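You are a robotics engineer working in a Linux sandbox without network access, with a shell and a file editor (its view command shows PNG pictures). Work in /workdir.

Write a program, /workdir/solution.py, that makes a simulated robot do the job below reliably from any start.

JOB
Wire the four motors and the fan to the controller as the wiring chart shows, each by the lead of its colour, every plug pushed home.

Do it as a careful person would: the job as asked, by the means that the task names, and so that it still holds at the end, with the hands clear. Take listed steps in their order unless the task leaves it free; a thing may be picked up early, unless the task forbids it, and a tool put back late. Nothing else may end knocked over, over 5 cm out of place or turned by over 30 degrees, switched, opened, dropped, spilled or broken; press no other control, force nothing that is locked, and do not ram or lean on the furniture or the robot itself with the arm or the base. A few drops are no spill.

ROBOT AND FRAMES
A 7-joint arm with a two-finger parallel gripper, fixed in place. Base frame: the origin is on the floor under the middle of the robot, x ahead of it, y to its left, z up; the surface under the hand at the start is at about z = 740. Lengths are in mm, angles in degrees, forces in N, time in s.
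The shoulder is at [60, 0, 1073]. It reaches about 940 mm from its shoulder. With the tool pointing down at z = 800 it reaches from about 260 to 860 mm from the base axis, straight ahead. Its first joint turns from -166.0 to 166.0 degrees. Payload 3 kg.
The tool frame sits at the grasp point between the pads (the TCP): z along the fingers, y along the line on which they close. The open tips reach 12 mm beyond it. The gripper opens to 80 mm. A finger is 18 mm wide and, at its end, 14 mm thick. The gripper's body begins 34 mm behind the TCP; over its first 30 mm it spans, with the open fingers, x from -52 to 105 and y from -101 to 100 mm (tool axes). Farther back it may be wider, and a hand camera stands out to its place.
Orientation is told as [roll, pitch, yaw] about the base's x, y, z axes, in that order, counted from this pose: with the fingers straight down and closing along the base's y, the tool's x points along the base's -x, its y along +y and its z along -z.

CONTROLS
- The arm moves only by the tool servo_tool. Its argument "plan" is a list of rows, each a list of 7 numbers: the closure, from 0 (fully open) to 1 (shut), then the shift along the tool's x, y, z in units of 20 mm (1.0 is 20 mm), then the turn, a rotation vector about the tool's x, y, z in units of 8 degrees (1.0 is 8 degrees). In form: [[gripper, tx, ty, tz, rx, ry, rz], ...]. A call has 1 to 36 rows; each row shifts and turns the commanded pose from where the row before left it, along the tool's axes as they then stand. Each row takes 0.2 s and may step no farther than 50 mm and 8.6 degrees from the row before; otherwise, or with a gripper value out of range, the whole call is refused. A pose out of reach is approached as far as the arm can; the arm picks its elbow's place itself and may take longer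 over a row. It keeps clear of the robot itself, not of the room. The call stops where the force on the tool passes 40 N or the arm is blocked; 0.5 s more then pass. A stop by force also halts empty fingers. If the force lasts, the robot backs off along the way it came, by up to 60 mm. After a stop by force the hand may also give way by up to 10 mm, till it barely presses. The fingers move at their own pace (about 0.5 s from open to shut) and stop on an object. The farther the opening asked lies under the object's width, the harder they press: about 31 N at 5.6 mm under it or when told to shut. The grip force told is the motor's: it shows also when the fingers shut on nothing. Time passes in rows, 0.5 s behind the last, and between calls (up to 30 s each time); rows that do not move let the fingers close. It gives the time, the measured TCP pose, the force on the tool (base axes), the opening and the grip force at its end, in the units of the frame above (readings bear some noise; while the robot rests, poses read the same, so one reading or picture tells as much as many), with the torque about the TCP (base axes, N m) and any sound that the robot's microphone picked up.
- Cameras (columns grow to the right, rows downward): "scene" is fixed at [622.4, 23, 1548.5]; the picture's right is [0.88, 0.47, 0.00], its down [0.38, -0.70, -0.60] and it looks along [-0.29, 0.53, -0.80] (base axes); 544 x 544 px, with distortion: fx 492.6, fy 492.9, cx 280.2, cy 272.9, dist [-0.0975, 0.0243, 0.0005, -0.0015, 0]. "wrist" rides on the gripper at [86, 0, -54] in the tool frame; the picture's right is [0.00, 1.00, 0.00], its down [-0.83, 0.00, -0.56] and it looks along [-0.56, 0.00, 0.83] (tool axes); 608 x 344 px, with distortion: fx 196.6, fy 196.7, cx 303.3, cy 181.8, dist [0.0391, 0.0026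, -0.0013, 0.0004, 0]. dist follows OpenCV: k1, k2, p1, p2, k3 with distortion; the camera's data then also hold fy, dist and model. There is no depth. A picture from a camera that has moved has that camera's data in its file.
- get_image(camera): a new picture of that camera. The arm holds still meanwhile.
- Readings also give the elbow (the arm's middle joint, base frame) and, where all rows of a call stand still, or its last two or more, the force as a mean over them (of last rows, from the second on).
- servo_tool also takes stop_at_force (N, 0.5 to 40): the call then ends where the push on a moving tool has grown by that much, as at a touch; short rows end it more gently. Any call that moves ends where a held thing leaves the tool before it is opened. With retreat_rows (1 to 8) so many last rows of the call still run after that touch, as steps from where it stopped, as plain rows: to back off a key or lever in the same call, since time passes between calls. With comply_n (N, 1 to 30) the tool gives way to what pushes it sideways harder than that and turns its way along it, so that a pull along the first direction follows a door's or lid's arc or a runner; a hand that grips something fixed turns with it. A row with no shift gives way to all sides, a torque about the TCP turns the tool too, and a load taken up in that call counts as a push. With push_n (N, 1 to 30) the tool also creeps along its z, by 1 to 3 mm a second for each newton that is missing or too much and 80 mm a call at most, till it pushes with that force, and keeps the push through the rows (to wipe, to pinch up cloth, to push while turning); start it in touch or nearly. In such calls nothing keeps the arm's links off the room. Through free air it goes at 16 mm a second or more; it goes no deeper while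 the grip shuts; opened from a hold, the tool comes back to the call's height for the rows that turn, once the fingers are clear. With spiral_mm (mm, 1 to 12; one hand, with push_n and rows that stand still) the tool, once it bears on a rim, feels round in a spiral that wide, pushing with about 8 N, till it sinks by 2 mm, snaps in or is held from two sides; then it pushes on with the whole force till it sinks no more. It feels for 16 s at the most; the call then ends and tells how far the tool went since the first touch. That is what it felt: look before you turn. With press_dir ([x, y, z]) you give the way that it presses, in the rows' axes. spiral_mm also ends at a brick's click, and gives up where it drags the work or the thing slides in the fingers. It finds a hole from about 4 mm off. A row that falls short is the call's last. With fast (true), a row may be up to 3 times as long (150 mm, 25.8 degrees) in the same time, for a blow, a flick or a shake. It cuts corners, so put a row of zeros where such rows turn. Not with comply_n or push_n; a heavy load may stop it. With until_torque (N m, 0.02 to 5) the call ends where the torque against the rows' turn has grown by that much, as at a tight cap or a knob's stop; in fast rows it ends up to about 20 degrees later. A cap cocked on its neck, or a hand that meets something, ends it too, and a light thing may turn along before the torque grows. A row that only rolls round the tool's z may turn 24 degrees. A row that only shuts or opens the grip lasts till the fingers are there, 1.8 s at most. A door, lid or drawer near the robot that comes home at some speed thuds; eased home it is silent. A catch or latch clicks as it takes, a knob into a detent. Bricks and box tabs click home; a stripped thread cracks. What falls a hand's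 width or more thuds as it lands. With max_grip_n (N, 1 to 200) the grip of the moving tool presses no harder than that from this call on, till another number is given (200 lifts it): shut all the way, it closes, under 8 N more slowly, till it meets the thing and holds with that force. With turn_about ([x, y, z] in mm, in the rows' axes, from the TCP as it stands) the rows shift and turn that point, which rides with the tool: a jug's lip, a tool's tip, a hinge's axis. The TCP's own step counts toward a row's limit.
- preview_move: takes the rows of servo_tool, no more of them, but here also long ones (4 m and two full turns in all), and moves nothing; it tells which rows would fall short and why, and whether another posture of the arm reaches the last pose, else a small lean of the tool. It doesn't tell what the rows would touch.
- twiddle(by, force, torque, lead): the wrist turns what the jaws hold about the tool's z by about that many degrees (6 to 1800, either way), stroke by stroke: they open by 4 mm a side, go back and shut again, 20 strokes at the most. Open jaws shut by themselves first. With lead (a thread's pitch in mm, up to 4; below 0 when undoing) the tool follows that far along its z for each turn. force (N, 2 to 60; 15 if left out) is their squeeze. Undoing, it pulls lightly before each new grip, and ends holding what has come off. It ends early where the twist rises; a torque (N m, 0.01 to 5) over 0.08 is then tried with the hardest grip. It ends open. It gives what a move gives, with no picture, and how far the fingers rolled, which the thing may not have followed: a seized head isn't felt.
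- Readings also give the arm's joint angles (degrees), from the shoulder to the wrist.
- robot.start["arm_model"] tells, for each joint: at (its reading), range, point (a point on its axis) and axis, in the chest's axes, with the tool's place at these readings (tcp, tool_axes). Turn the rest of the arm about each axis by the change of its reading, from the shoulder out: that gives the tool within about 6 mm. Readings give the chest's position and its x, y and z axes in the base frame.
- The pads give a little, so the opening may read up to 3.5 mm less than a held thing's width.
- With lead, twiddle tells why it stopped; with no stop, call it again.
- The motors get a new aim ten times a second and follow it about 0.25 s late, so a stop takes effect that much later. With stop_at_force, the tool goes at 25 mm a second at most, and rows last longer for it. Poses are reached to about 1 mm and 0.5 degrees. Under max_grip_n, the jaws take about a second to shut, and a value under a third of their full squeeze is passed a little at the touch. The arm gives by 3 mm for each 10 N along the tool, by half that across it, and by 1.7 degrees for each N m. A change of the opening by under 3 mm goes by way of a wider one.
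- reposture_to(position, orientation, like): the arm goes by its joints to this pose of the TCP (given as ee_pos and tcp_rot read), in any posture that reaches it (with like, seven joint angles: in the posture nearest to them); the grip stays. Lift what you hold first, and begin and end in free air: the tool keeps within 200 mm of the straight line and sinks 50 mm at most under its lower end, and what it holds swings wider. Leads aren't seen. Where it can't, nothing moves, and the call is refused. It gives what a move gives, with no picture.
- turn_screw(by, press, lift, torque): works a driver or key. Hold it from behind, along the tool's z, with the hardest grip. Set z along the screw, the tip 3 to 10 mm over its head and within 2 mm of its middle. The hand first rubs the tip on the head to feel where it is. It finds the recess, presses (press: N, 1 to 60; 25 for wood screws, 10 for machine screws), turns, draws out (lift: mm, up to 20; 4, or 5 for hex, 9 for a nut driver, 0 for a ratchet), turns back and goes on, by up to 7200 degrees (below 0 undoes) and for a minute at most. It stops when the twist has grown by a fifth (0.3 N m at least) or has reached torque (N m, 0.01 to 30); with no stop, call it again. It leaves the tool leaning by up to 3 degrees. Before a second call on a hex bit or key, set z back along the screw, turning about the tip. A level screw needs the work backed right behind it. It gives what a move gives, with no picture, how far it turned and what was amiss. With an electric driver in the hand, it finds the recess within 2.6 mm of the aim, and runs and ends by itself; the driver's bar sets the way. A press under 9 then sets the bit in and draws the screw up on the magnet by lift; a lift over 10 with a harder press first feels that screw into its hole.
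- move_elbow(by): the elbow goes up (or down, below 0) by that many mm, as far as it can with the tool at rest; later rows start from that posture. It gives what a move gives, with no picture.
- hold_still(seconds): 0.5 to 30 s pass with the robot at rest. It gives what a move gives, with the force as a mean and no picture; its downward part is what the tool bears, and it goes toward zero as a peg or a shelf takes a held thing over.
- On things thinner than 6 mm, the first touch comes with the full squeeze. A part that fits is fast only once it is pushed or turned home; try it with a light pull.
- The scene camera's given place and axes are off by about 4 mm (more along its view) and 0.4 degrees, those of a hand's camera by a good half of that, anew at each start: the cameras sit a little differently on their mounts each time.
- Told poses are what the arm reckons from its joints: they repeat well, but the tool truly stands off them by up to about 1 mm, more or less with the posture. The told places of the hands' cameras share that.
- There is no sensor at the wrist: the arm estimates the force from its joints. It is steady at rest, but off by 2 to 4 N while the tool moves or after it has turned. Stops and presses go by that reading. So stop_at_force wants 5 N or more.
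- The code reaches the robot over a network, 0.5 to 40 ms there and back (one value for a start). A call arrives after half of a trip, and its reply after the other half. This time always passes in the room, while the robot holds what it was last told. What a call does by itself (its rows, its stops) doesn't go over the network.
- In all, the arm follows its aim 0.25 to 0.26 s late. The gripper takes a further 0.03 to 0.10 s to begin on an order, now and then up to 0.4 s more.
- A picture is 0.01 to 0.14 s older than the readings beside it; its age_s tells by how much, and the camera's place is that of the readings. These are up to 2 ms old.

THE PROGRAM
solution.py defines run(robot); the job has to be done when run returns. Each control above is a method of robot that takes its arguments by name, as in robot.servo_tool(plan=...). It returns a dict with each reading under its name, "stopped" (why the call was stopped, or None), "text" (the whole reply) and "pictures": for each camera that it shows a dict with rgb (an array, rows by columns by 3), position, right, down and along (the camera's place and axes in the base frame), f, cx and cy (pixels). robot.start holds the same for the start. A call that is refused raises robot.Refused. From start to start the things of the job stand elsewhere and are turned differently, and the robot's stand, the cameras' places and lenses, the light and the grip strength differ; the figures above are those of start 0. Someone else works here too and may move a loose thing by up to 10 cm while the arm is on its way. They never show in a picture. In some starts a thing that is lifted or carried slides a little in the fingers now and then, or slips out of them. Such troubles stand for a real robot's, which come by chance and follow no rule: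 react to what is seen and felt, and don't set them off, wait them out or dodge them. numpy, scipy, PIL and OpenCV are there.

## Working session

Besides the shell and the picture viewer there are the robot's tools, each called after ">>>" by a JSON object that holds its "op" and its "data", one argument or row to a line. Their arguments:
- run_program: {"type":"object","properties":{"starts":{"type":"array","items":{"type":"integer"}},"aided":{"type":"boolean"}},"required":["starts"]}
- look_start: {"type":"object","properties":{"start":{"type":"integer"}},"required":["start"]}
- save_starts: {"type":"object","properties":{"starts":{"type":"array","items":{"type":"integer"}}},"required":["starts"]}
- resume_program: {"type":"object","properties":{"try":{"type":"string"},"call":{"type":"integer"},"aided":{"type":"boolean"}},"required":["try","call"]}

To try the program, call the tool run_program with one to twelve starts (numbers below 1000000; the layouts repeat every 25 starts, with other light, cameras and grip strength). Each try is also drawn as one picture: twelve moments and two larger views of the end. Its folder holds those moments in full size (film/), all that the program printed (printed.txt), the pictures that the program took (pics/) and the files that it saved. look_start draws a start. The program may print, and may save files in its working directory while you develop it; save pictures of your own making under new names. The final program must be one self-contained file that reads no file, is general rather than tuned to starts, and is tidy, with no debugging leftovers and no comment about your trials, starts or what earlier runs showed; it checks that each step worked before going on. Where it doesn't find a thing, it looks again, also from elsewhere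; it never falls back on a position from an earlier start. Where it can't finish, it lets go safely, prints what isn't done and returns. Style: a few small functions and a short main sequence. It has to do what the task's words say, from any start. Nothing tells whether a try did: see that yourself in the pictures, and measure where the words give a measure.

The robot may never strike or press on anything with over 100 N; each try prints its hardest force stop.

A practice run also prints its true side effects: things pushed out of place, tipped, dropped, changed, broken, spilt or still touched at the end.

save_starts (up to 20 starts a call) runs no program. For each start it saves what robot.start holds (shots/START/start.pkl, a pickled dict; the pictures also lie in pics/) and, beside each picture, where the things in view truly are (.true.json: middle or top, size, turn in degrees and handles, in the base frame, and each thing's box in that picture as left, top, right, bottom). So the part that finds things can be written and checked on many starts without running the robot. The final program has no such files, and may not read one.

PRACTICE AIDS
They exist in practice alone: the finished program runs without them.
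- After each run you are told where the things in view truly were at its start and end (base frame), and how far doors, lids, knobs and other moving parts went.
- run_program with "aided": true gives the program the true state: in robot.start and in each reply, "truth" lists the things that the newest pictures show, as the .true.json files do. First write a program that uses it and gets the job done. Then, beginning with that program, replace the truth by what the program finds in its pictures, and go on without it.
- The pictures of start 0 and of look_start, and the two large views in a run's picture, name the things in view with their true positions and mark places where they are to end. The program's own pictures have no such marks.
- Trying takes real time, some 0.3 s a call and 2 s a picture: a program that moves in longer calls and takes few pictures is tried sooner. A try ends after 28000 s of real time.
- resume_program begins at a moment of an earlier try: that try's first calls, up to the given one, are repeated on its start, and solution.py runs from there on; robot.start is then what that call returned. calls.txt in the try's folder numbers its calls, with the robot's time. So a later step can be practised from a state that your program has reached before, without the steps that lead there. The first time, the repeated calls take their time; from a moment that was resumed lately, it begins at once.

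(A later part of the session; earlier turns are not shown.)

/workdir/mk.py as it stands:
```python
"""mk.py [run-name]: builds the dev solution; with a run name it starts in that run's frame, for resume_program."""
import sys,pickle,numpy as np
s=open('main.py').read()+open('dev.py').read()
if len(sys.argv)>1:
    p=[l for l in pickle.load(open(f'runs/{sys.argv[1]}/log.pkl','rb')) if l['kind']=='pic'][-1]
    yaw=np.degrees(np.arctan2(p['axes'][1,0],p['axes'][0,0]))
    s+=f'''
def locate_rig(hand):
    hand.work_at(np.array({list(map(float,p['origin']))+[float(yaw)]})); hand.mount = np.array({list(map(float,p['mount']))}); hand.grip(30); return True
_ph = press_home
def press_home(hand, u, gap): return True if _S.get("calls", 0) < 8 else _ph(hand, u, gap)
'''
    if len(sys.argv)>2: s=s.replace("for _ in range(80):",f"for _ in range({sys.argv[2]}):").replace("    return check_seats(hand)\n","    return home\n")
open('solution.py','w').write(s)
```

View /workdir/tmp/a.png

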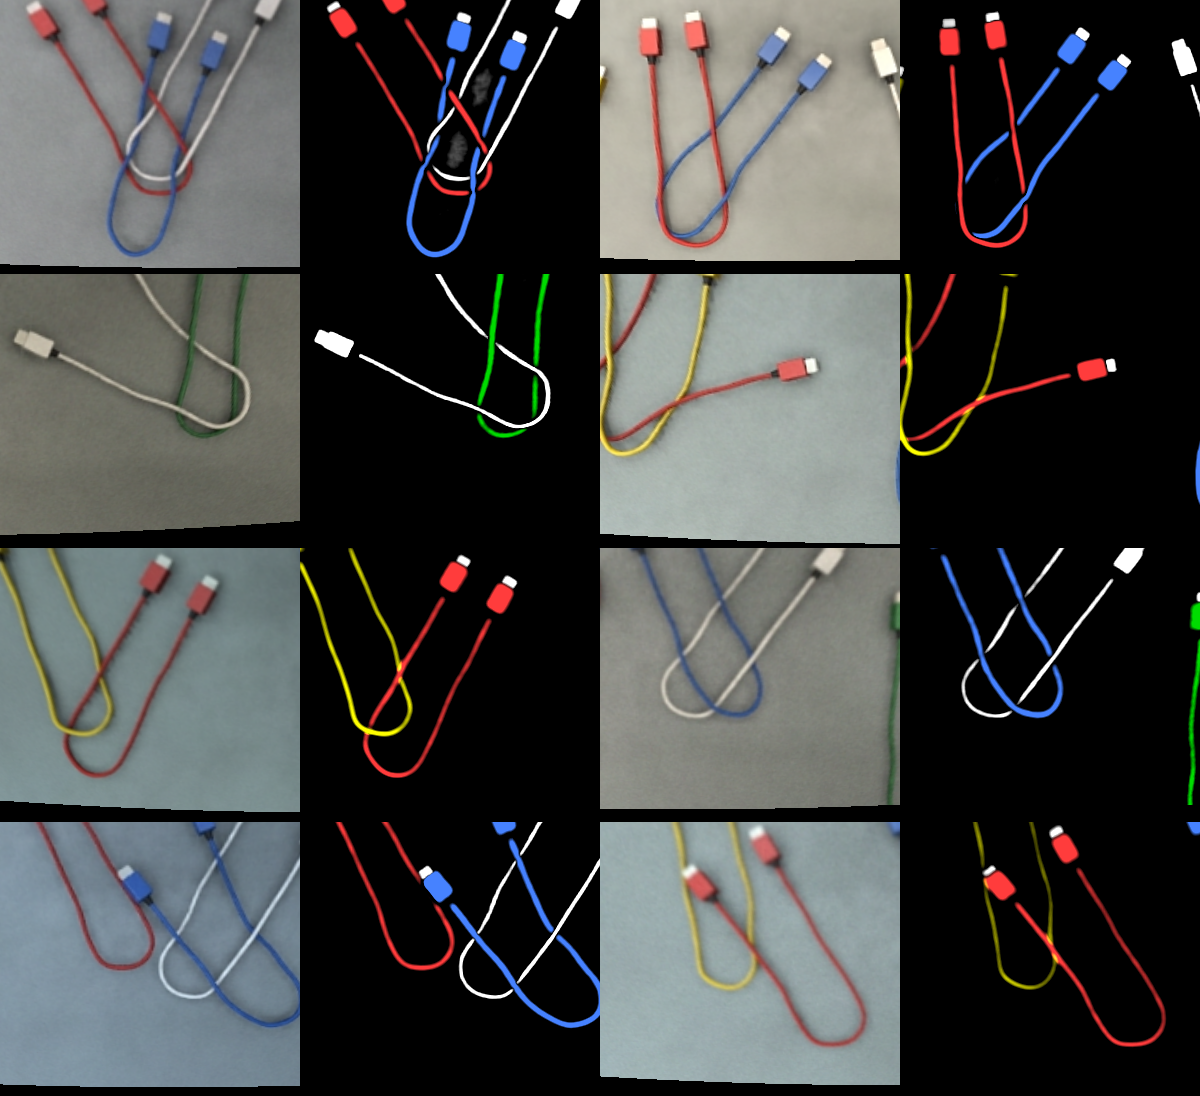

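```bash
cd /workdir && wc main.py dev.py mk.py && sed -n 1,420p main.py
```

```text
  713  4625 35303 main.py
   72   628  4598 dev.py
   14    76   860 mk.py
  799  5329 40761 total
"""Wires the motor test rig: finds the rig and the plugs in pictures and pushes each plug home.

Places are in the rig's frame: u along its front, v into it, z up from the bench, with the
origin under the controller's middle port. A heading of 0 faces the rig.
"""
import itertools
import warnings
from collections import Counter, namedtuple
from functools import lru_cache

import cv2
import numpy as np
from scipy import ndimage
from scipy.optimize import least_squares
from scipy.spatial.transform import Rotation

# The wiring chart: the u of the two sockets that each lead joins. Wide loops go in before those that lie over them.
WIRING = {"red": (-285, 0), "yellow": (-217, -80), "blue": (-149, -40), "white": (40, 210), "green": (80, 142)}
SOCKETS = {u: colour for colour, both in WIRING.items() for u in both}
HOUSINGS = (-285, -217, -149, 142, 210)
TABLE, SOCKET_Z, HOME_V, SAFE_Z = 740.0, 36.0, -11.0, 105.0
BENCH = np.array([[-520.0, -360.0], [520.0, -8.0]])
TINTS = {"red": (1.6, 0.68, 0.68), "yellow": (1.95, 1.64, 0.54), "blue": (0.64, 0.84, 1.3), "green": (0.51, 0.95, 0.58)}
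KINDS = [*TINTS, "white", "black"]
TURNS = range(-180, 180, 10)
LEVELS = np.arange(2, 36, 4)
LEANS = (6, 14, 22, 26)
OVERVIEWS = (((-30, -115, 250), -14), ((-220, -90, 170), -14), ((170, -90, 170), -14), ((-30, -200, 170), -5))
SURE = 5.0
PAD_CORNER = np.array([9.0, 49.5, 9.0])
X, Y, Z = np.eye(3)
DOWN = np.diag([-1.0, 1.0, -1.0])

Plug = namedtuple("Plug", "score colour place heading")
Job = namedtuple("Job", "plug socket twin name")
Grasp = namedtuple("Grasp", "cost place heading lean opening")


# Geometry

def turn(*degrees):
    return Rotation.from_euler("xyz", degrees, degrees=True).as_matrix()


def upright(heading=0.0, lean=0.0):
    """Tool axes with the fingers down, leaning towards the heading, and the camera behind."""
    return turn(0, -lean, 90 + heading) @ DOWN


def ahead(heading):
    return np.array([-np.sin(np.radians(heading)), np.cos(np.radians(heading)), 0.0])


def lattice(low, high, z, cell=1.0):
    u, v = np.meshgrid(np.arange(low[0], high[0], cell), np.arange(low[1], high[1], cell))
    return np.dstack([u, v, 0 * u + z])


def ramp(value, zero, one):
    return np.clip((value - zero) / (one - zero), 0, 1)


# Pictures

class Picture:
    def __init__(self, data):
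        self.rgb = data["rgb"].astype(np.float32)
        self.place = np.array(data["position"], float)
        self.axes = np.array([data["right"], data["down"], data["along"]], float).T
        self.focal = np.array([data["f"], data.get("fy", data["f"])])
        self.centre = np.array([data["cx"], data["cy"]])
        self.dist = np.array(data.get("dist", np.zeros(5)), float)

    def moved(self, place, axes):
        other = object.__new__(Picture)
        other.__dict__ = dict(self.__dict__, place=place, axes=axes)
        return other

    def mounted(self, offset):
        return self.moved(self.place + self.axes @ offset[:3], self.axes @ turn(*offset[3:]))

    def within(self, origin, axes):
        return self.moved((self.place - origin) @ axes, axes.T @ self.axes)

    def project(self, points):
        c = (points - self.place) @ self.axes
        depth = np.maximum(c[..., 2], np.hypot(c[..., 0], c[..., 1]) / 2 + 1e-6)
        x, y = c[..., 0] / depth, c[..., 1] / depth
        k1, k2, p1, p2, k3 = self.dist
        r = x * x + y * y
        bent = [x * k + 2 * p1 * x * y + p2 * (r + 2 * x * x), y * k + p1 * (r + 2 * y * y) + 2 * p2 * x * y]
        return np.stack(bent, -1) * self.focal + self.centre

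    def sample(self, points, image=None):
        image = self.rgb if image is None else image
        return cv2.remap(image, np.float32(self.project(points)), None, cv2.INTER_LINEAR, borderValue=[np.nan] * 4)


class View:
    """A wrist picture without the fingers, its colours told relative to the bench nearby."""

    def __init__(self, pic):
        self.pic, self.rgb = pic, cv2.GaussianBlur(pic.rgb, (0, 0), 0.5)
        self.rgb[int(pic.centre[1] + 0.23 * pic.focal[1]):] = np.nan
        bench = pic.sample(lattice(*BENCH, 0, 5), self.rgb)
        self.bench = np.nanmedian(bench[10:, 40:-40], (0, 1))
        light = (bench / self.bench).mean(-1)
        nearest = ndimage.distance_transform_edt(np.isnan(light), return_distances=False, return_indices=True)
        self.light = ndimage.median_filter(light[tuple(nearest)], 15)

    def kinds(self, points):
        """How much each point looks like each of KINDS, from 0 to 1; NaN where it is out of sight."""
        light = cv2.remap(self.light, np.float32((points[..., :2] - BENCH[0]) / 5), None, cv2.INTER_LINEAR,
                          borderMode=cv2.BORDER_REPLICATE)
        rgb = self.pic.sample(points, self.rgb) / self.bench / light[..., None]
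        grey = rgb.mean(-1)
        chroma = rgb - grey[..., None]
        strength = np.linalg.norm(chroma, axis=-1) + 1e-6
        layers = []
        for colour in TINTS.values():
            tint = np.float32(colour - np.mean(colour))
            share = chroma @ tint / (tint @ tint)
            layers.append(ramp(share, 0.25, 0.6) * ramp(share * np.linalg.norm(tint) / strength, 0.8, 0.9))
        neutral = ramp(strength, 0.3, 0.15)
        return np.stack(layers + [ramp(grey, 1.12, 1.42) * neutral, ramp(grey, 0.75, 0.45) * neutral], -1)


def seen(views, points, merge=np.nanmean):
    with warnings.catch_warnings():
        warnings.simplefilter("ignore")
        return np.float32(np.nan_to_num(merge([view.kinds(points) for view in views], 0)))


# The arm

class Hand:
    def __init__(self, robot):
        self.robot, self.reading = robot, robot.start
        self.origin, self.axes, self.mount = np.zeros(3), np.eye(3), np.zeros(6)
        self.width, self.shoulder = robot.start["opening"], robot.start["chest position"] + 60 * X
        self.aim, self.sides = self.pose(), itertools.cycle((1, -1))

    def pose(self):
        return (self.reading["ee_pos"] - self.origin) @ self.axes, self.axes.T @ turn(*self.reading["tcp_rot"]) @ DOWN

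    def work_at(self, rig):
        place, axes = self.origin + self.axes @ self.aim[0], self.axes @ self.aim[1]
        self.origin, self.axes = rig[:3], turn(0, 0, rig[3])
        self.aim = (place - self.origin) @ self.axes, self.axes.T @ axes

    def reaches(self, place, axes):
        fingers = self.axes @ axes[:, 2]
        wrist = self.origin + self.axes @ place - 207 * fingers - self.shoulder
        return np.hypot(np.linalg.norm(np.cross(wrist, fingers)) - 88, wrist @ fingers) < 713

    def leans_for(self, u):
        """The leans of the hand with which the arm reaches this socket."""
        return [lean for lean in LEANS if self.reaches((u, -16, 45), upright(0, lean))] or LEANS[-1:]

    def run(self, rows, **options):
        closure = float(np.clip(1 - self.width / 80, 0, 1))
        self.reading = self.robot.servo_tool(plan=[[closure, *map(float, row)] for row in rows], **options)
        place, axes = self.pose()
        if self.reading["stopped"] or "push_n" in options or np.linalg.norm(place - self.aim[0]) > 4:
            self.aim = place, axes
        return not self.reading["stopped"]

    def move(self, *poses, step=35, **options):
        """Goes through the poses in straight lines; tells whether nothing stopped it."""
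        rows, aims, (last, last_axes) = [], [], self.aim
        for place, axes in poses:
            shift, spin = place - last, Rotation.from_matrix(last_axes.T @ axes).as_rotvec(degrees=True)
            count = int(max(np.linalg.norm(shift) / step, np.linalg.norm(spin) / 8)) + 1
            for _ in range(count):
                rows.append(np.r_[shift @ last_axes / 20, spin / 8] / count)
                last = last + shift / count
                last_axes = last_axes @ Rotation.from_rotvec(spin / count, degrees=True).as_matrix()
                aims.append((last, last_axes))
        for first in range(0, len(rows), 36):
            self.aim = aims[first:first + 36][-1]
            if not self.run(rows[first:first + 36], **options):
                return False
        return True

    def shift(self, by, **options):
        return self.move((self.aim[0] + by, self.aim[1]), **options)

    def travel(self, place, axes):
        """Rises clear of the rig, then goes to the pose."""
        here, here_axes = self.aim
        rise = [(np.r_[here[:2], SAFE_Z], here_axes)] * int(here[2] < SAFE_Z - 5)
        return self.move(*rise, (np.array(place, float), axes), step=45)

    def grip(self, width):
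        self.width = width
        self.run([np.zeros(6)])
        return self.reading["opening"]

    def picture(self, camera="wrist"):
        return Picture(self.robot.get_image(camera=camera)["pictures"][camera])

    def look(self):
        return self.picture().mounted(self.mount).within(self.origin, self.axes)

    def view_from(self, place, lean):
        self.travel(place, upright(0, lean))
        return View(self.look())


# Finding the rig

def search_rig(pic):
    """Rough place and turn of the rig: white housings beside a dark controller, on a wooden board."""
    cells = np.arange(-1300, 1300, 3.0)
    layers = np.dstack([np.log(pic.sample(lattice((-1300, -1300), (1300, 1300), TABLE + z, 3)) + 15) @ np.float32(mix)
                        for z, mix in ((63, [1 / 3] * 3), (7, [1, 0, -1]))])
    layers = np.where(np.isfinite(layers), layers, np.nanmedian(layers, (0, 1)))
    grid = lattice((-900, 300), (900, 1050), 0, 4)[..., :2]

    def band(image, u, v, width, depth):
        return np.roll(cv2.blur(image, (width // 4 + 1, depth // 4 + 1)), (-round(v / 4), -round(u / 4)), (0, 1))

    best = (-1.0,)
    for yaw in np.arange(0, 360, 1.5):
        spots = grid @ turn(0, 0, yaw)[:2, :2].T
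        top, wood = cv2.split(cv2.remap(layers, np.float32((spots - cells[0]) / 3), None, cv2.INTER_LINEAR))
        dark = band(top, 0, 44, 192, 32)
        white = [band(top, u, 8, 48, 8) for u in HOUSINGS]
        gaps = [band(top, u, 8, 0, 8) for u in (-251, -183, 176)]
        board = [band(wood, u, -6, 176, 4) - band(wood, u, -26, 176, 12) for u in (-220, -40, 140)]
        cues = [(np.min(white[:3], 0) - dark) / 0.7, (np.mean(white[3:], 0) - dark) / 0.7,
                (np.mean(white, 0) - np.mean(gaps, 0)) / 0.8, np.min(board, 0) / 0.25]
        score = np.prod(np.clip(cues, 0, 1), 0)[:, 90:-90]
        row, column = np.unravel_index(score.argmax(), score.shape)
        best = max(best, (score[row, column], *spots[row, column + 90], TABLE, yaw))
    return best[0], np.array(best[1:])


def spot(pic, centre, right, up, size, is_dark, reach):
    """Pixel and match of a flat dark pattern that lies within reach of the centre."""
    cell = 0.25
    a, b = np.meshgrid(*[np.arange(-s - reach, s + reach + cell / 2, cell) for s in size])
    patch = np.nan_to_num(pic.sample(centre + a[..., None] * right + b[..., None] * up).mean(-1), nan=128)
    n = round(reach / cell)
    pattern = cv2.GaussianBlur(np.float32(~is_dark(a, b)), (0, 0), 2.5)[n:-n, n:-n]
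    score = np.nan_to_num(cv2.matchTemplate(patch, pattern, cv2.TM_CCOEFF_NORMED))
    row, column = np.unravel_index(score.argmax(), score.shape)
    return pic.project(centre + cell * ((column - n) * right + (row - n) * up)), score[row, column]


def fit_rig(pics, in_tool, guess):
    """The rig's pose and the wrist camera's offset, from the sockets and the corners of the open pads."""
    state = prior = np.r_[guess, np.zeros(6)]
    spread = np.array([10, 10, 2, 2, 4, 4, 4, 0.25, 0.25, 0.25])

    def socket(state, u):
        return state[:3] + turn(0, 0, state[3]) @ [u, 0, SOCKET_Z]

    def misfit(state):
        errors = [(pic.mounted(state[4:]).project(socket(state, u)) - pixel) / 1.2 for pic, u, pixel in sockets]
        errors += [(in_tool.mounted(state[4:]).project(corner) - pixel) / 0.25 for corner, pixel in pads]
        return np.concatenate(errors + [(state - prior) / spread])

    for reach in (18, 6, 3):
        along, inward, _ = turn(0, 0, state[3]).T
        sockets, pads = [], []
        for pic, u in itertools.product(pics, HOUSINGS):
            sight = socket(state, u) - pic.place
            if np.linalg.norm(sight) < min(260, sight @ inward / 0.45):
                pixel, score = spot(pic.mounted(state[4:]), socket(state, u), along, Z, (11, 6),
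                                    lambda a, b: (abs(a) < 6.7) & (abs(b) < 3), reach)
                sockets += [(pic, u, pixel)] * int(score > 0.85)
        for side in (-1, 1):
            corner = PAD_CORNER * [1, side, 1] - 3 * Z
            pixel, score = spot(in_tool.mounted(state[4:]), corner, side * Y, Z, (4, 6),
                                lambda a, b: (a < 0) & (b < 3), min(reach, 12))
            pads += [(corner, pixel)] * int(score > 0.8)
        state = least_squares(misfit, state, loss="soft_l1").x
    if len({u for _, u, _ in sockets}) >= 4 and len(pads) == 2 and np.median(abs(misfit(state))) < 1:
        return state


def measure_rig(hand, guess):
    """Looks at the sockets from close by and sets the hand's frame to the rig's; tells whether that worked."""
    hand.work_at(guess)
    hand.travel((0, -120, 250), upright())
    pics = []
    for u, v, z, heading, lean in ((190, -60, 100, 0, 5), (110, -90, 110, -25, 10),
                                   (-160, -90, 110, 25, 10), (-230, -60, 100, 0, 5)):
        hand.move((np.array([u, v, z]), upright(heading, lean)))
        pics.append(hand.picture())
    in_tool = pics[-1].within(hand.reading["ee_pos"], hand.axes @ hand.pose()[1])
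    in_tool.rgb = np.max([pic.rgb for pic in pics], 0)
    state = fit_rig(pics, in_tool, guess)
    if state is not None:
        hand.work_at(state[:4])
        hand.mount = state[4:]
    return state is not None


def locate_rig(hand):
    """Finds the rig in the scene picture, then from close by; tries again with the arm out of the way."""
    hand.width = 80
    place, axes = hand.aim
    for aside in (0, 100, 200):
        if aside:
            hand.travel((place - aside * X - hand.origin) @ hand.axes, hand.axes.T @ axes)
        score, guess = search_rig(hand.picture("scene"))
        if score > 0.02 and measure_rig(hand, guess):
            return True
    return False


# Finding the plugs

def stencil(is_white, heading, half, cell):
    """Weights on the plug's own colour, on white and on black: body, metal nose, black sleeve and cable."""
    across, along, _ = np.moveaxis(lattice((-32, -32), (33, 33), 0, cell) @ turn(0, 0, heading), -1, 0)

    def patch(back, front, inner, outer):
        area = ramp(np.minimum(along - back, front - along), -1.5, 1.5)
        area = area * ramp(np.minimum(abs(across) - inner, outer - abs(across)), -1.5, 1.5)
        return area / area.sum()

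    nose, sleeve = patch(13, 20, -9, half - 3), patch(-20, -14, -9, 2.5)
    own = patch(-13, 11, -9, half) + 0.15 * patch(-31, -23, -9, 2) - 0.2 * sleeve - 0.2 * nose * (not is_white)
    own -= 0.4 * patch(-13, 11, half + 1, half + 7) + 0.3 * patch(-24, -15, 4, half + 3) + 0.3 * patch(22, 28, -9, half)
    return np.ravel([own, 0.3 * nose, 0.3 * sleeve]) / (1.75 if half == 8 else 1.9)


@lru_cache(None)
def stencils(is_white, cell):
    return np.float32([stencil(is_white, heading, half, cell) for heading in TURNS for half in (8, 5.5)])


def find_plugs(views, colour, low, high, heights, cell):
    """Plugs of this colour, flat or on edge, with their middle between low and high; the surest first."""
    found, size = [], 64 // cell + 1
    for z in heights:
        layer = seen(views, lattice(np.add(low, -32), np.add(high, 32), z + 2.5, cell))
        layer = layer[..., [KINDS.index(colour), -2, -1]]
        windows = np.lib.stride_tricks.sliding_window_view(layer, (size, size), (0, 1))
        thick = ndimage.gaussian_filter(layer[..., 0], 4 / cell)[size // 2:-(size // 2), size // 2:-(size // 2)]
        for row, column in np.argwhere(thick > 0.55):
            scores = stencils(colour == "white", cell) @ windows[row, column].ravel() - 0.003 * (z - heights[0])
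            place = np.array([low[0] + column * cell, low[1] + row * cell, z])
            found.append(Plug(scores.max(), colour, place, TURNS[scores.argmax() // 2]))
    plugs = []
    for plug in sorted(found, key=lambda plug: -plug.score):
        if plug.score > 0.5 and all(np.linalg.norm((plug.place - other.place)[:2]) > 13 for other in plugs):
            plugs.append(plug)
    return plugs


def seat(view, u):
    """How far the plug at this socket stands out from home, by its black sleeve; None if no plug shows there."""
    gaps = np.arange(-4, 7, 0.25)

    def strip(back, front, z, half):
        points = lattice((u - half, back), (u + half + 0.1, front), z).reshape(-1, 3) - np.outer(gaps, Y)[:, None]
        return seen([view], points)[..., [KINDS.index(SOCKETS[u]), -1]].mean(1).T

    step = (strip(-23, -19, 39.5, 1) - strip(-28, -24, 39, 1)).T @ [0.5, -0.5]
    best = step.argmax()
    return gaps[best] if step[best] > 0.4 and gaps[best] < 6.5 and strip(-23, -12, 41.5, 5)[0, best] > 0.6 else None


def look_round(hand, place):
    """Three close views of a place."""
    u, v, _ = place
    return [hand.view_from((u + du, min(v + dv, 10), SAFE_Z), -5) for du, dv in ((-75, -10), (0, 45), (75, -10))]


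def inspect(hand, plug):
    """Looks at the plug from close by; gives those views and the plug as they show it, or None."""
    views = look_round(hand, plug.place)
    found = find_plugs(views, plug.colour, plug.place[:2] - 25, plug.place[:2] + 25, [5.5, 9, 13, 18, 24, 31], 1)
    return views, min(found, key=lambda new: np.linalg.norm(new.place - plug.place) - 100 * new.score, default=None)


# Choosing the next plug

def room(colour, place):
    """Distance from the loops that the leads before this one make once they are plugged in."""
    distances = [np.inf]
    for left, right in list(WIRING.values())[:list(WIRING).index(colour)]:
        depth = 30 + np.sqrt(175 ** 2 - (right - left) ** 2 / 4)
        loop = np.float32([(left, 0), (left, -75), ((left + right) / 2, -depth), (right, -75), (right, 0)])
        distances.append(-cv2.pointPolygonTest(loop, (float(place[0]), float(place[1])), True))
    return min(distances)


def survey(hand):
    """Looks over the bench, from several places while a plug is missing: a view, the filled sockets, the loose plugs."""
    views, filled, loose = [], set(), {colour: [] for colour in WIRING}
    for place, lean in OVERVIEWS:
        views.append(hand.view_from(place, lean))
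        filled |= {u for u in SOCKETS if seat(views[-1], u) is not None}
        wanted = {colour: len(set(both) - filled) for colour, both in WIRING.items()}
        for colour, count in wanted.items():
            if len(loose[colour]) < count:
                found = find_plugs(views[-1:], colour, (-420, -330), (400, -10), [5.5, 16], 2)
                loose[colour] = max(loose[colour], found, key=len)
            loose[colour] = loose[colour][:count]
        if all(len(loose[colour]) == count for colour, count in wanted.items()):
            break
    return views[0], filled, loose


def choose_job(loose, home, tries):
    """The plug to take next, its socket (None to move it out of the way) and its lead's other plug if that is loose."""
    jobs = []
    for rank, (colour, both) in enumerate(WIRING.items()):
        sockets = [u for u in both if u not in home]
        plugs = sorted(loose[colour], key=lambda plug: plug.place[0])
        for i, plug in enumerate(plugs):
            u = sockets[i] if len(plugs) == len(sockets) else min(sockets, key=lambda u: abs(u - plug.place[0]))
            twin = plugs[1 - i] if len(plugs) == 2 else None
            across, along, _ = ([u, 0, 0] - plug.place) @ turn(0, 0, plug.heading)
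```

```bash
cd /workdir && sed -n 420,900p main.py
```

```text
            across, along, _ = ([u, 0, 0] - plug.place) @ turn(0, 0, plug.heading)
            opens = across * (1 if u == both[1] else -1) - 0.5 * along
            jobs.append(((1 + tries[u] // 8, rank, tries[u] // 2, -opens), Job(plug, u, twin, u)))
            name, clearance = (colour, i, len(home)), room(colour, plug.place)
            if clearance < 32 and tries[name] < 2 and twin and not home.issuperset(list(SOCKETS)[:2 * rank]):
                jobs.append(((0, rank, tries[name], -clearance), Job(plug, None, twin, name)))
    return min(jobs, key=lambda job: job[0])[1] if jobs else None


# Planning a grasp

def underside(opening):
    """Points on the underside of the hand, in tool axes."""
    def face(x, y, z):
        return lattice((x[0], y[0]), (x[1] + 0.1, y[1] + 0.1), z, 4.5).reshape(-1, 3)

    finger = [face((-9, 9), (opening / 2, opening / 2 + 13.5), 12) + [0, 0.33 * rise, -rise] for rise in (0, 12, 24)]
    rim = [face((x, x), (-101, 103), -34) for x in (-30, 30)] + [face((-30, 30), (y, y), -34) for y in (-101, 101)]
    return np.vstack(finger + [part * [1, -1, 1] for part in finger] + rim
                     + [face((-52, -52), (-20, 21), -42), face((95, 95), (-35, 37), -46)])


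def carve(views, points):
    """How surely each point holds each lead: all views show something there, and most that lead's colour."""
    layers = np.array([view.kinds(points)[..., :5] for view in views])
    sighted = np.isfinite(layers[..., :1])
    layers = ndimage.maximum_filter(np.nan_to_num(layers), (1, 3, 3, 1))
    filled = np.where(sighted, layers.max(-1, keepdims=True), 1).min(0)
    return ramp(filled, 0.3, 0.8) * ramp(layers.sum(0) / np.maximum(sighted.sum(0), 1), 0.5, 0.7)


class Surroundings:
    """Maps of what lies and hangs round a plug, and the grasps that they leave."""

    def __init__(self, hand, views, plug, home, failed):
        self.hand, self.plug, self.failed = hand, plug, failed
        self.low = (plug.place - 35 * ahead(plug.heading))[:2] - 170
        self.anchors = home & set(WIRING[plug.colour])
        x, y, _ = hand.origin + hand.axes @ plug.place
        self.midway = np.degrees(np.arctan2(y, x) - np.arctan2(hand.axes[1, 1], hand.axes[0, 1])) + 45
        cells = lattice(self.low, self.low + 339.5, 0)
        u, v = cells[..., 0], cells[..., 1]
        filled = np.array([carve(views, cells + z * Z) for z in LEVELS]) * (v < -6)[..., None]
        self.own, every = filled[..., KINDS.index(plug.colour)], filled.max(-1)
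        nose = np.linalg.norm((cells - plug.place - 17 * ahead(plug.heading))[..., :2], axis=-1) < 11
        self.foreign = np.delete(filled, KINDS.index(plug.colour), -1).max((0, -1)) * ~nose
        self.lying, self.raised = every[0], every[2:].max(0)
        disc = cv2.getStructuringElement(cv2.MORPH_ELLIPSE, (11, 11))
        solid = [ndimage.binary_opening(layer > 0.5, disc) * z for layer, z in zip(every[1:], LEVELS[1:])]
        thin = ~ndimage.binary_dilation(np.any(solid, 0), iterations=3)
        self.hanging = np.max(every * ramp(LEVELS, 10, 26)[:, None, None], 0) * thin
        seated = np.any([(abs(u - socket) < 11) & (v > -38) for socket in home], 0) & (v < 0)
        self.hanging = np.maximum(self.hanging, seated)
        rig = [((u > -326) & (u < 252) & (v > front)) * top for front, top in ((-8, 13), (-4, 71), (25, 86))]
        self.rig = np.max(rig + [seated * 44], 0)
        self.height = np.maximum(self.rig, np.max(solid, 0))

    def at(self, layer, points):
        column, row = np.clip(np.round(points[..., :2] - self.low), 0, 339).astype(int).T
        return layer[row, column]

    def fits(self, height, points):
        return np.all(self.at(height, points) <= np.maximum(points[:, 2], 0))

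    def tail(self):
        """Places and headings along the plug's own cable, from its sleeve backwards."""
        def fit(bend, rise):
            line = place + np.outer(range(2, 20), rise * Z - ahead(heading + bend))
            cells = (line - np.r_[self.low, LEVELS[0]]) / [1, 1, 4]
            return ndimage.map_coordinates(self.own, cells.T[::-1], order=1, mode="nearest").mean()

        heading = self.plug.heading
        place = self.plug.place - 20 * ahead(heading)
        for _ in range(15):
            bend, rise = max(itertools.product(range(-24, 25, 4), (-0.3, -0.1, 0, 0.2, 0.4)),
                             key=lambda way: fit(*way) - 0.003 * abs(way[0]) - 0.2 * abs(way[1] + 0.2))
            if fit(bend, rise) < 0.3:
                return
            heading += bend
            place = np.maximum(place + 10 * (rise * Z - ahead(heading)), [-np.inf, -np.inf, 2])
            yield place, heading

    def grasps(self, middle, heading, tip_z, openings, leans, base):
        """Grasps about a point that the hand has room for, costed by the cables in the fingers' way."""
        for opening, lean, skew in itertools.product(openings, leans, range(-40, 41, 10)):
            facing = (heading + skew + 180) % 360 - 180
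            if abs(facing - self.midway) > 140 or abs(facing) > 170:
                continue
            axes, flat = upright(facing, lean), turn(0, 0, facing)
            pad, gap, span = (lattice((left, -deep), (right + 0.1, deep + 0.1), 0, 2).reshape(-1, 3) @ flat.T
                              for left, right, deep in ((opening / 2, opening / 2 + 14, 10), (-opening / 2, opening / 2, 10),
                                                        (-opening / 2 - 21, opening / 2 + 21, 14)))
            shape = underside(opening) @ axes.T
            for aside in (0, -3, 3):
                centre = middle + aside * flat[:, 0]
                place = np.r_[(centre - 9 * axes[:, 2])[:2], tip_z - shape[:, 2].min()]
                if self.fits(self.height, place + shape) and self.hand.reaches(place, axes):
                    pads = centre + np.vstack([pad, -pad])
                    cost = base + 6 * self.at(self.raised, pads).mean() + 4 * self.at(self.lying, pads).mean()
                    cost += 20 * self.at(self.foreign, centre + gap).mean() + 60 * self.at(self.hanging, centre + span).mean()
                    cost += abs(skew / 30) ** 3 + lean / 60 + abs(aside) / 25 + abs(opening - 30) / 80
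                    cost += sum(2 * ramp(np.linalg.norm(place - old.place) + abs(facing - old.heading) / 3, 20, 5)
                                for old in self.failed)
                    yield Grasp(cost, place, facing, lean, opening)

    def best_grasp(self, leans):
        """The safest grasp, on the plug's body or else on its cable; None if the hand has no room for any."""
        plug = self.plug
        body = [self.grasps(plug.place - back * ahead(plug.heading), plug.heading, max(1.3, plug.place[2] - 6),
                            (26, 31, 37), leans, abs(back - 5) / 15) for back in (5, 2, 8)]
        tail = [self.grasps(place, heading, max(-0.5, place[2] - 8), (14, 22), LEANS, 2 + i / 10)
                for i, (place, heading) in enumerate(self.tail())]
        best = min(itertools.chain(*body), key=lambda grasp: grasp.cost, default=None)
        if best and best.cost < SURE:
            return best
        return min(itertools.chain([best] if best else [], *tail), key=lambda grasp: grasp.cost, default=None)

    def clear_spot(self, grasp, twin):
        """Cost and hand's pose of the best place to lay the plug: free now and later, and no lead crossed on the way."""
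        crowd = ndimage.gaussian_filter(np.maximum(self.foreign / 2 + self.hanging, self.height > 0), 14)
        strung = ndimage.gaussian_filter(self.hanging, 10)
        spin = np.clip(np.clip(grasp.heading, -45, 45) - grasp.heading, -40, 40)
        axes, start, options = upright(grasp.heading + spin, grasp.lean), self.plug.place, []
        shape, root = underside(30) @ axes.T, start - 120 * ahead(self.plug.heading)
        for distance, way in itertools.product(range(40, 150, 15), range(0, 360, 15)):
            place = np.r_[(grasp.place + distance * ahead(way))[:2], 1.5 - shape[:, 2].min()]
            end = place + turn(0, 0, spin) @ (start - grasp.place)
            path = np.linspace(start, end, 60)
            cost = 10 * self.at(crowd, end) + 10 * self.at(strung, np.linspace(grasp.place, place, 12)).max()
            cost += 10 * self.at(strung, path).mean() + 6 * self.at(self.foreign, path[10:]).max()
            cost += 15 * self.at(self.foreign, np.linspace(path, root, 15).reshape(-1, 3)).mean() + distance / 200
            cost += 4 * ramp(room(self.plug.colour, end), 50, -20)
            cost += (max(0, abs(end[1] + 150) - 60) + max(0, abs(end[0] + 25) - 300)) / 10
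            cost += sum(max(0, np.hypot(end[0] - u, end[1]) - 270) for u in self.anchors) / 10
            cost += 9 * (not self.fits(self.rig, place + shape))
            if twin and np.linalg.norm(twin.place - start) < 120:
                side = np.cross(ahead(twin.heading) + ahead(self.plug.heading), Z)
                side *= np.sign(side @ (start - twin.place)) / (np.linalg.norm(side) + 1e-6)
                cost += 6 * ramp(side @ (end - twin.place), 48, 10)
            options.append((cost, place, axes))
        return min(options, key=lambda option: option[0])


def plan(hand, view, job, home, failed, limit):
    """The plug seen closely, a grasp that costs under the limit and a place to lay it down; None if there is none."""
    views, plug = inspect(hand, job.plug)
    if plug is None:
        return None
    leans = LEANS if job.socket is None else hand.leans_for(job.socket)
    around = Surroundings(hand, views + [view], plug, home, failed)
    grasp = around.best_grasp(leans)
    if job.socket is not None and (grasp is None or grasp.cost > 3.5):
        views += look_round(hand, plug.place - 100 * ahead(plug.heading))
        around = Surroundings(hand, views + [view], plug, home, failed)
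        grasp = around.best_grasp(leans)
    if grasp is None or grasp.cost > limit:
        return None
    cost, *spot = around.clear_spot(grasp, job.twin)
    return None if job.socket is None and cost > 3.5 else (plug, grasp, spot)


# Handling

def take(hand, grasp):
    """Comes down on the grasp and shuts; gives the opening, or None if the fingers didn't get there."""
    axes = upright(grasp.heading, grasp.lean)
    hand.width = grasp.opening
    if not (hand.travel(np.r_[grasp.place[:2], SAFE_Z], axes) and hand.move((grasp.place + 30 * Z, axes), step=25)):
        return None
    if not hand.move(*[(grasp.place + z * Z, axes) for z in (4, 2.5, 1.2, 0)], step=5, stop_at_force=9):
        hand.shift(0.5 * Z)
    return hand.grip(0) if hand.pose()[0][2] < grasp.place[2] + 6 else None


def lower(hand, place, axes, force):
    """Carries what is held level to above the place and lowers it until it bears on the bench."""
    if hand.reading["opening"] > 1.5 and hand.move((np.r_[place[:2], hand.aim[0][2]], axes), step=10, stop_at_force=8):
        hand.move(*[(place + z * Z, axes) for z in (4, 2, 0)], step=5, stop_at_force=force)


def topple(hand, side):
    """Lets go of a plug that stands on edge and rolls it over onto its flat under the shut fingertips."""
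    place, axes = hand.pose()
    across = side * axes[:, 1]
    middle = (place + 9 * axes[:, 2]) * [1, 1, 0] + 5 * np.cross(axes[:, 1], Z)
    axes = np.array([np.cross(axes[:, 1], -Z), axes[:, 1], -Z]).T
    hand.grip(20)
    hand.move((middle + 36 * Z, axes), step=10)
    hand.grip(0)
    hand.move(*[(middle + y * across + z * Z, axes) for y, z in ((0, 26.5), (11, 29), (20, 27), (29, 22))], step=3)
    hand.shift(15 * Z)


def push(hand, **options):
    hand.run([np.zeros(6)] * 6, push_n=20, press_dir=[float(x) for x in Y @ hand.aim[1]], **options)
    return "snap" in hand.reading["text"]


def press_home(hand, u, gap):
    """Takes a plug that stands in its socket afresh and pushes it in; tells whether one was there."""
    place, axes = np.array([u, HOME_V - 7 - gap, SOCKET_Z + 8]), upright(0, hand.leans_for(u)[0])
    hand.grip(28)
    if np.linalg.norm(hand.aim[0] - place) > 15:
        hand.travel(np.r_[place[:2], SAFE_Z], axes)
        hand.move((place + 22 * Z, axes))
    there = hand.move((place, axes), step=5, stop_at_force=9) and 13 < hand.grip(0) < 17.5
    if there:
        push(hand)
    hand.grip(23)
    return there


def insert(hand, u, lean, held):
    """Pushes the held plug, its middle at held in tool axes, into the socket; tells whether it is in."""
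    axes = upright(0, lean)
    goal = np.array([u, HOME_V, SOCKET_Z]) - axes @ held
    if not hand.move((np.r_[hand.aim[0][:2], goal[2] + 20], hand.aim[1]), (goal + [0, -45, 20], axes),
                     (goal + [0, -25, 3], axes), (goal - 15 * Y, axes), step=20):
        return False
    hand.look()
    if push(hand, spiral_mm=4):
        hand.grip(23)
        return True
    gap = goal[1] - hand.pose()[0][1]
    return gap < 5.5 and press_home(hand, u, max(gap, 2))


def work_on(hand, socket, plug, grasp, spot):
    """Takes the plug into the socket if it is held squarely, else to the spot. Tells whether it is in."""
    opening, on_body = take(hand, grasp), grasp.opening > 22
    if opening is None:
        return False
    held = (plug.place - hand.pose()[0]) @ hand.pose()[1] * [1, 0, 1]
    if on_body and 13 < opening < 17.5 and socket is not None and grasp.cost < SURE:
        if plug.place[2] > 11:
            hand.shift(10 * Z)
            lower(hand, *spot, 20)
            place, axes = hand.pose()
            held += (5.5 - (place + axes @ held)[2]) * axes[2]
        if insert(hand, socket, grasp.lean, held):
            return True
        hand.shift([0, -30, 15])
    else:
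        hand.shift((16 if on_body else 10) * Z)
    lower(hand, *spot, 8)
    if on_body and 8.5 < opening < 13 and hand.pose()[0][1] < -75:
        topple(hand, next(hand.sides))
    else:
        hand.grip(max(24, hand.reading["opening"] + 8))
    return False


def check_seats(hand):
    """Looks closely at all the sockets and pushes their plugs home; gives the sockets that hold one."""
    gaps = {}
    for group in ((-285, -217, -149), (-80, -40, 0, 40), (80, 142, 210)):
        view = hand.view_from((np.mean(group), -10, SAFE_Z), -5)
        gaps.update({u: seat(view, u) for u in group})
    return {u for u, gap in gaps.items() if gap is not None and (press_home(hand, u, max(gap, 0)) or gap < 1.5)}


def wire(hand):
    """Plugs in one plug after another, looking afresh each time; gives the sockets that end with a plug home."""
    home, tries, failed = set(), Counter(), []
    for _ in range(80):
        view, filled, loose = survey(hand)
        home = {u for u in filled if u in home or press_home(hand, u, 2)}
        job = choose_job(loose, filled, tries)
        if job is None:
            home = check_seats(hand)
            tries["check"] += 1
            if len(home) == len(SOCKETS) or tries["check"] == 3:
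                return home
            continue
        way = plan(hand, view, job, filled, failed, 3 if job.socket is None else SURE - 0.5 + tries[job.name])
        tries[job.name] += 1 if way else 2
        if way and work_on(hand, job.socket, *way):
            home.add(job.socket)
            failed.clear()
        elif way:
            failed.append(way[1])
    return check_seats(hand)


def run(robot):
    hand = Hand(robot)
    if not locate_rig(hand):
        print("Not done: the rig was not found, so nothing is wired.")
        return
    home = wire(hand)
    hand.view_from(*OVERVIEWS[0])
    for colour, both in WIRING.items():
        if not home.issuperset(both):
            print(f"Not done: the {colour} lead is not plugged in at both ends.")
```

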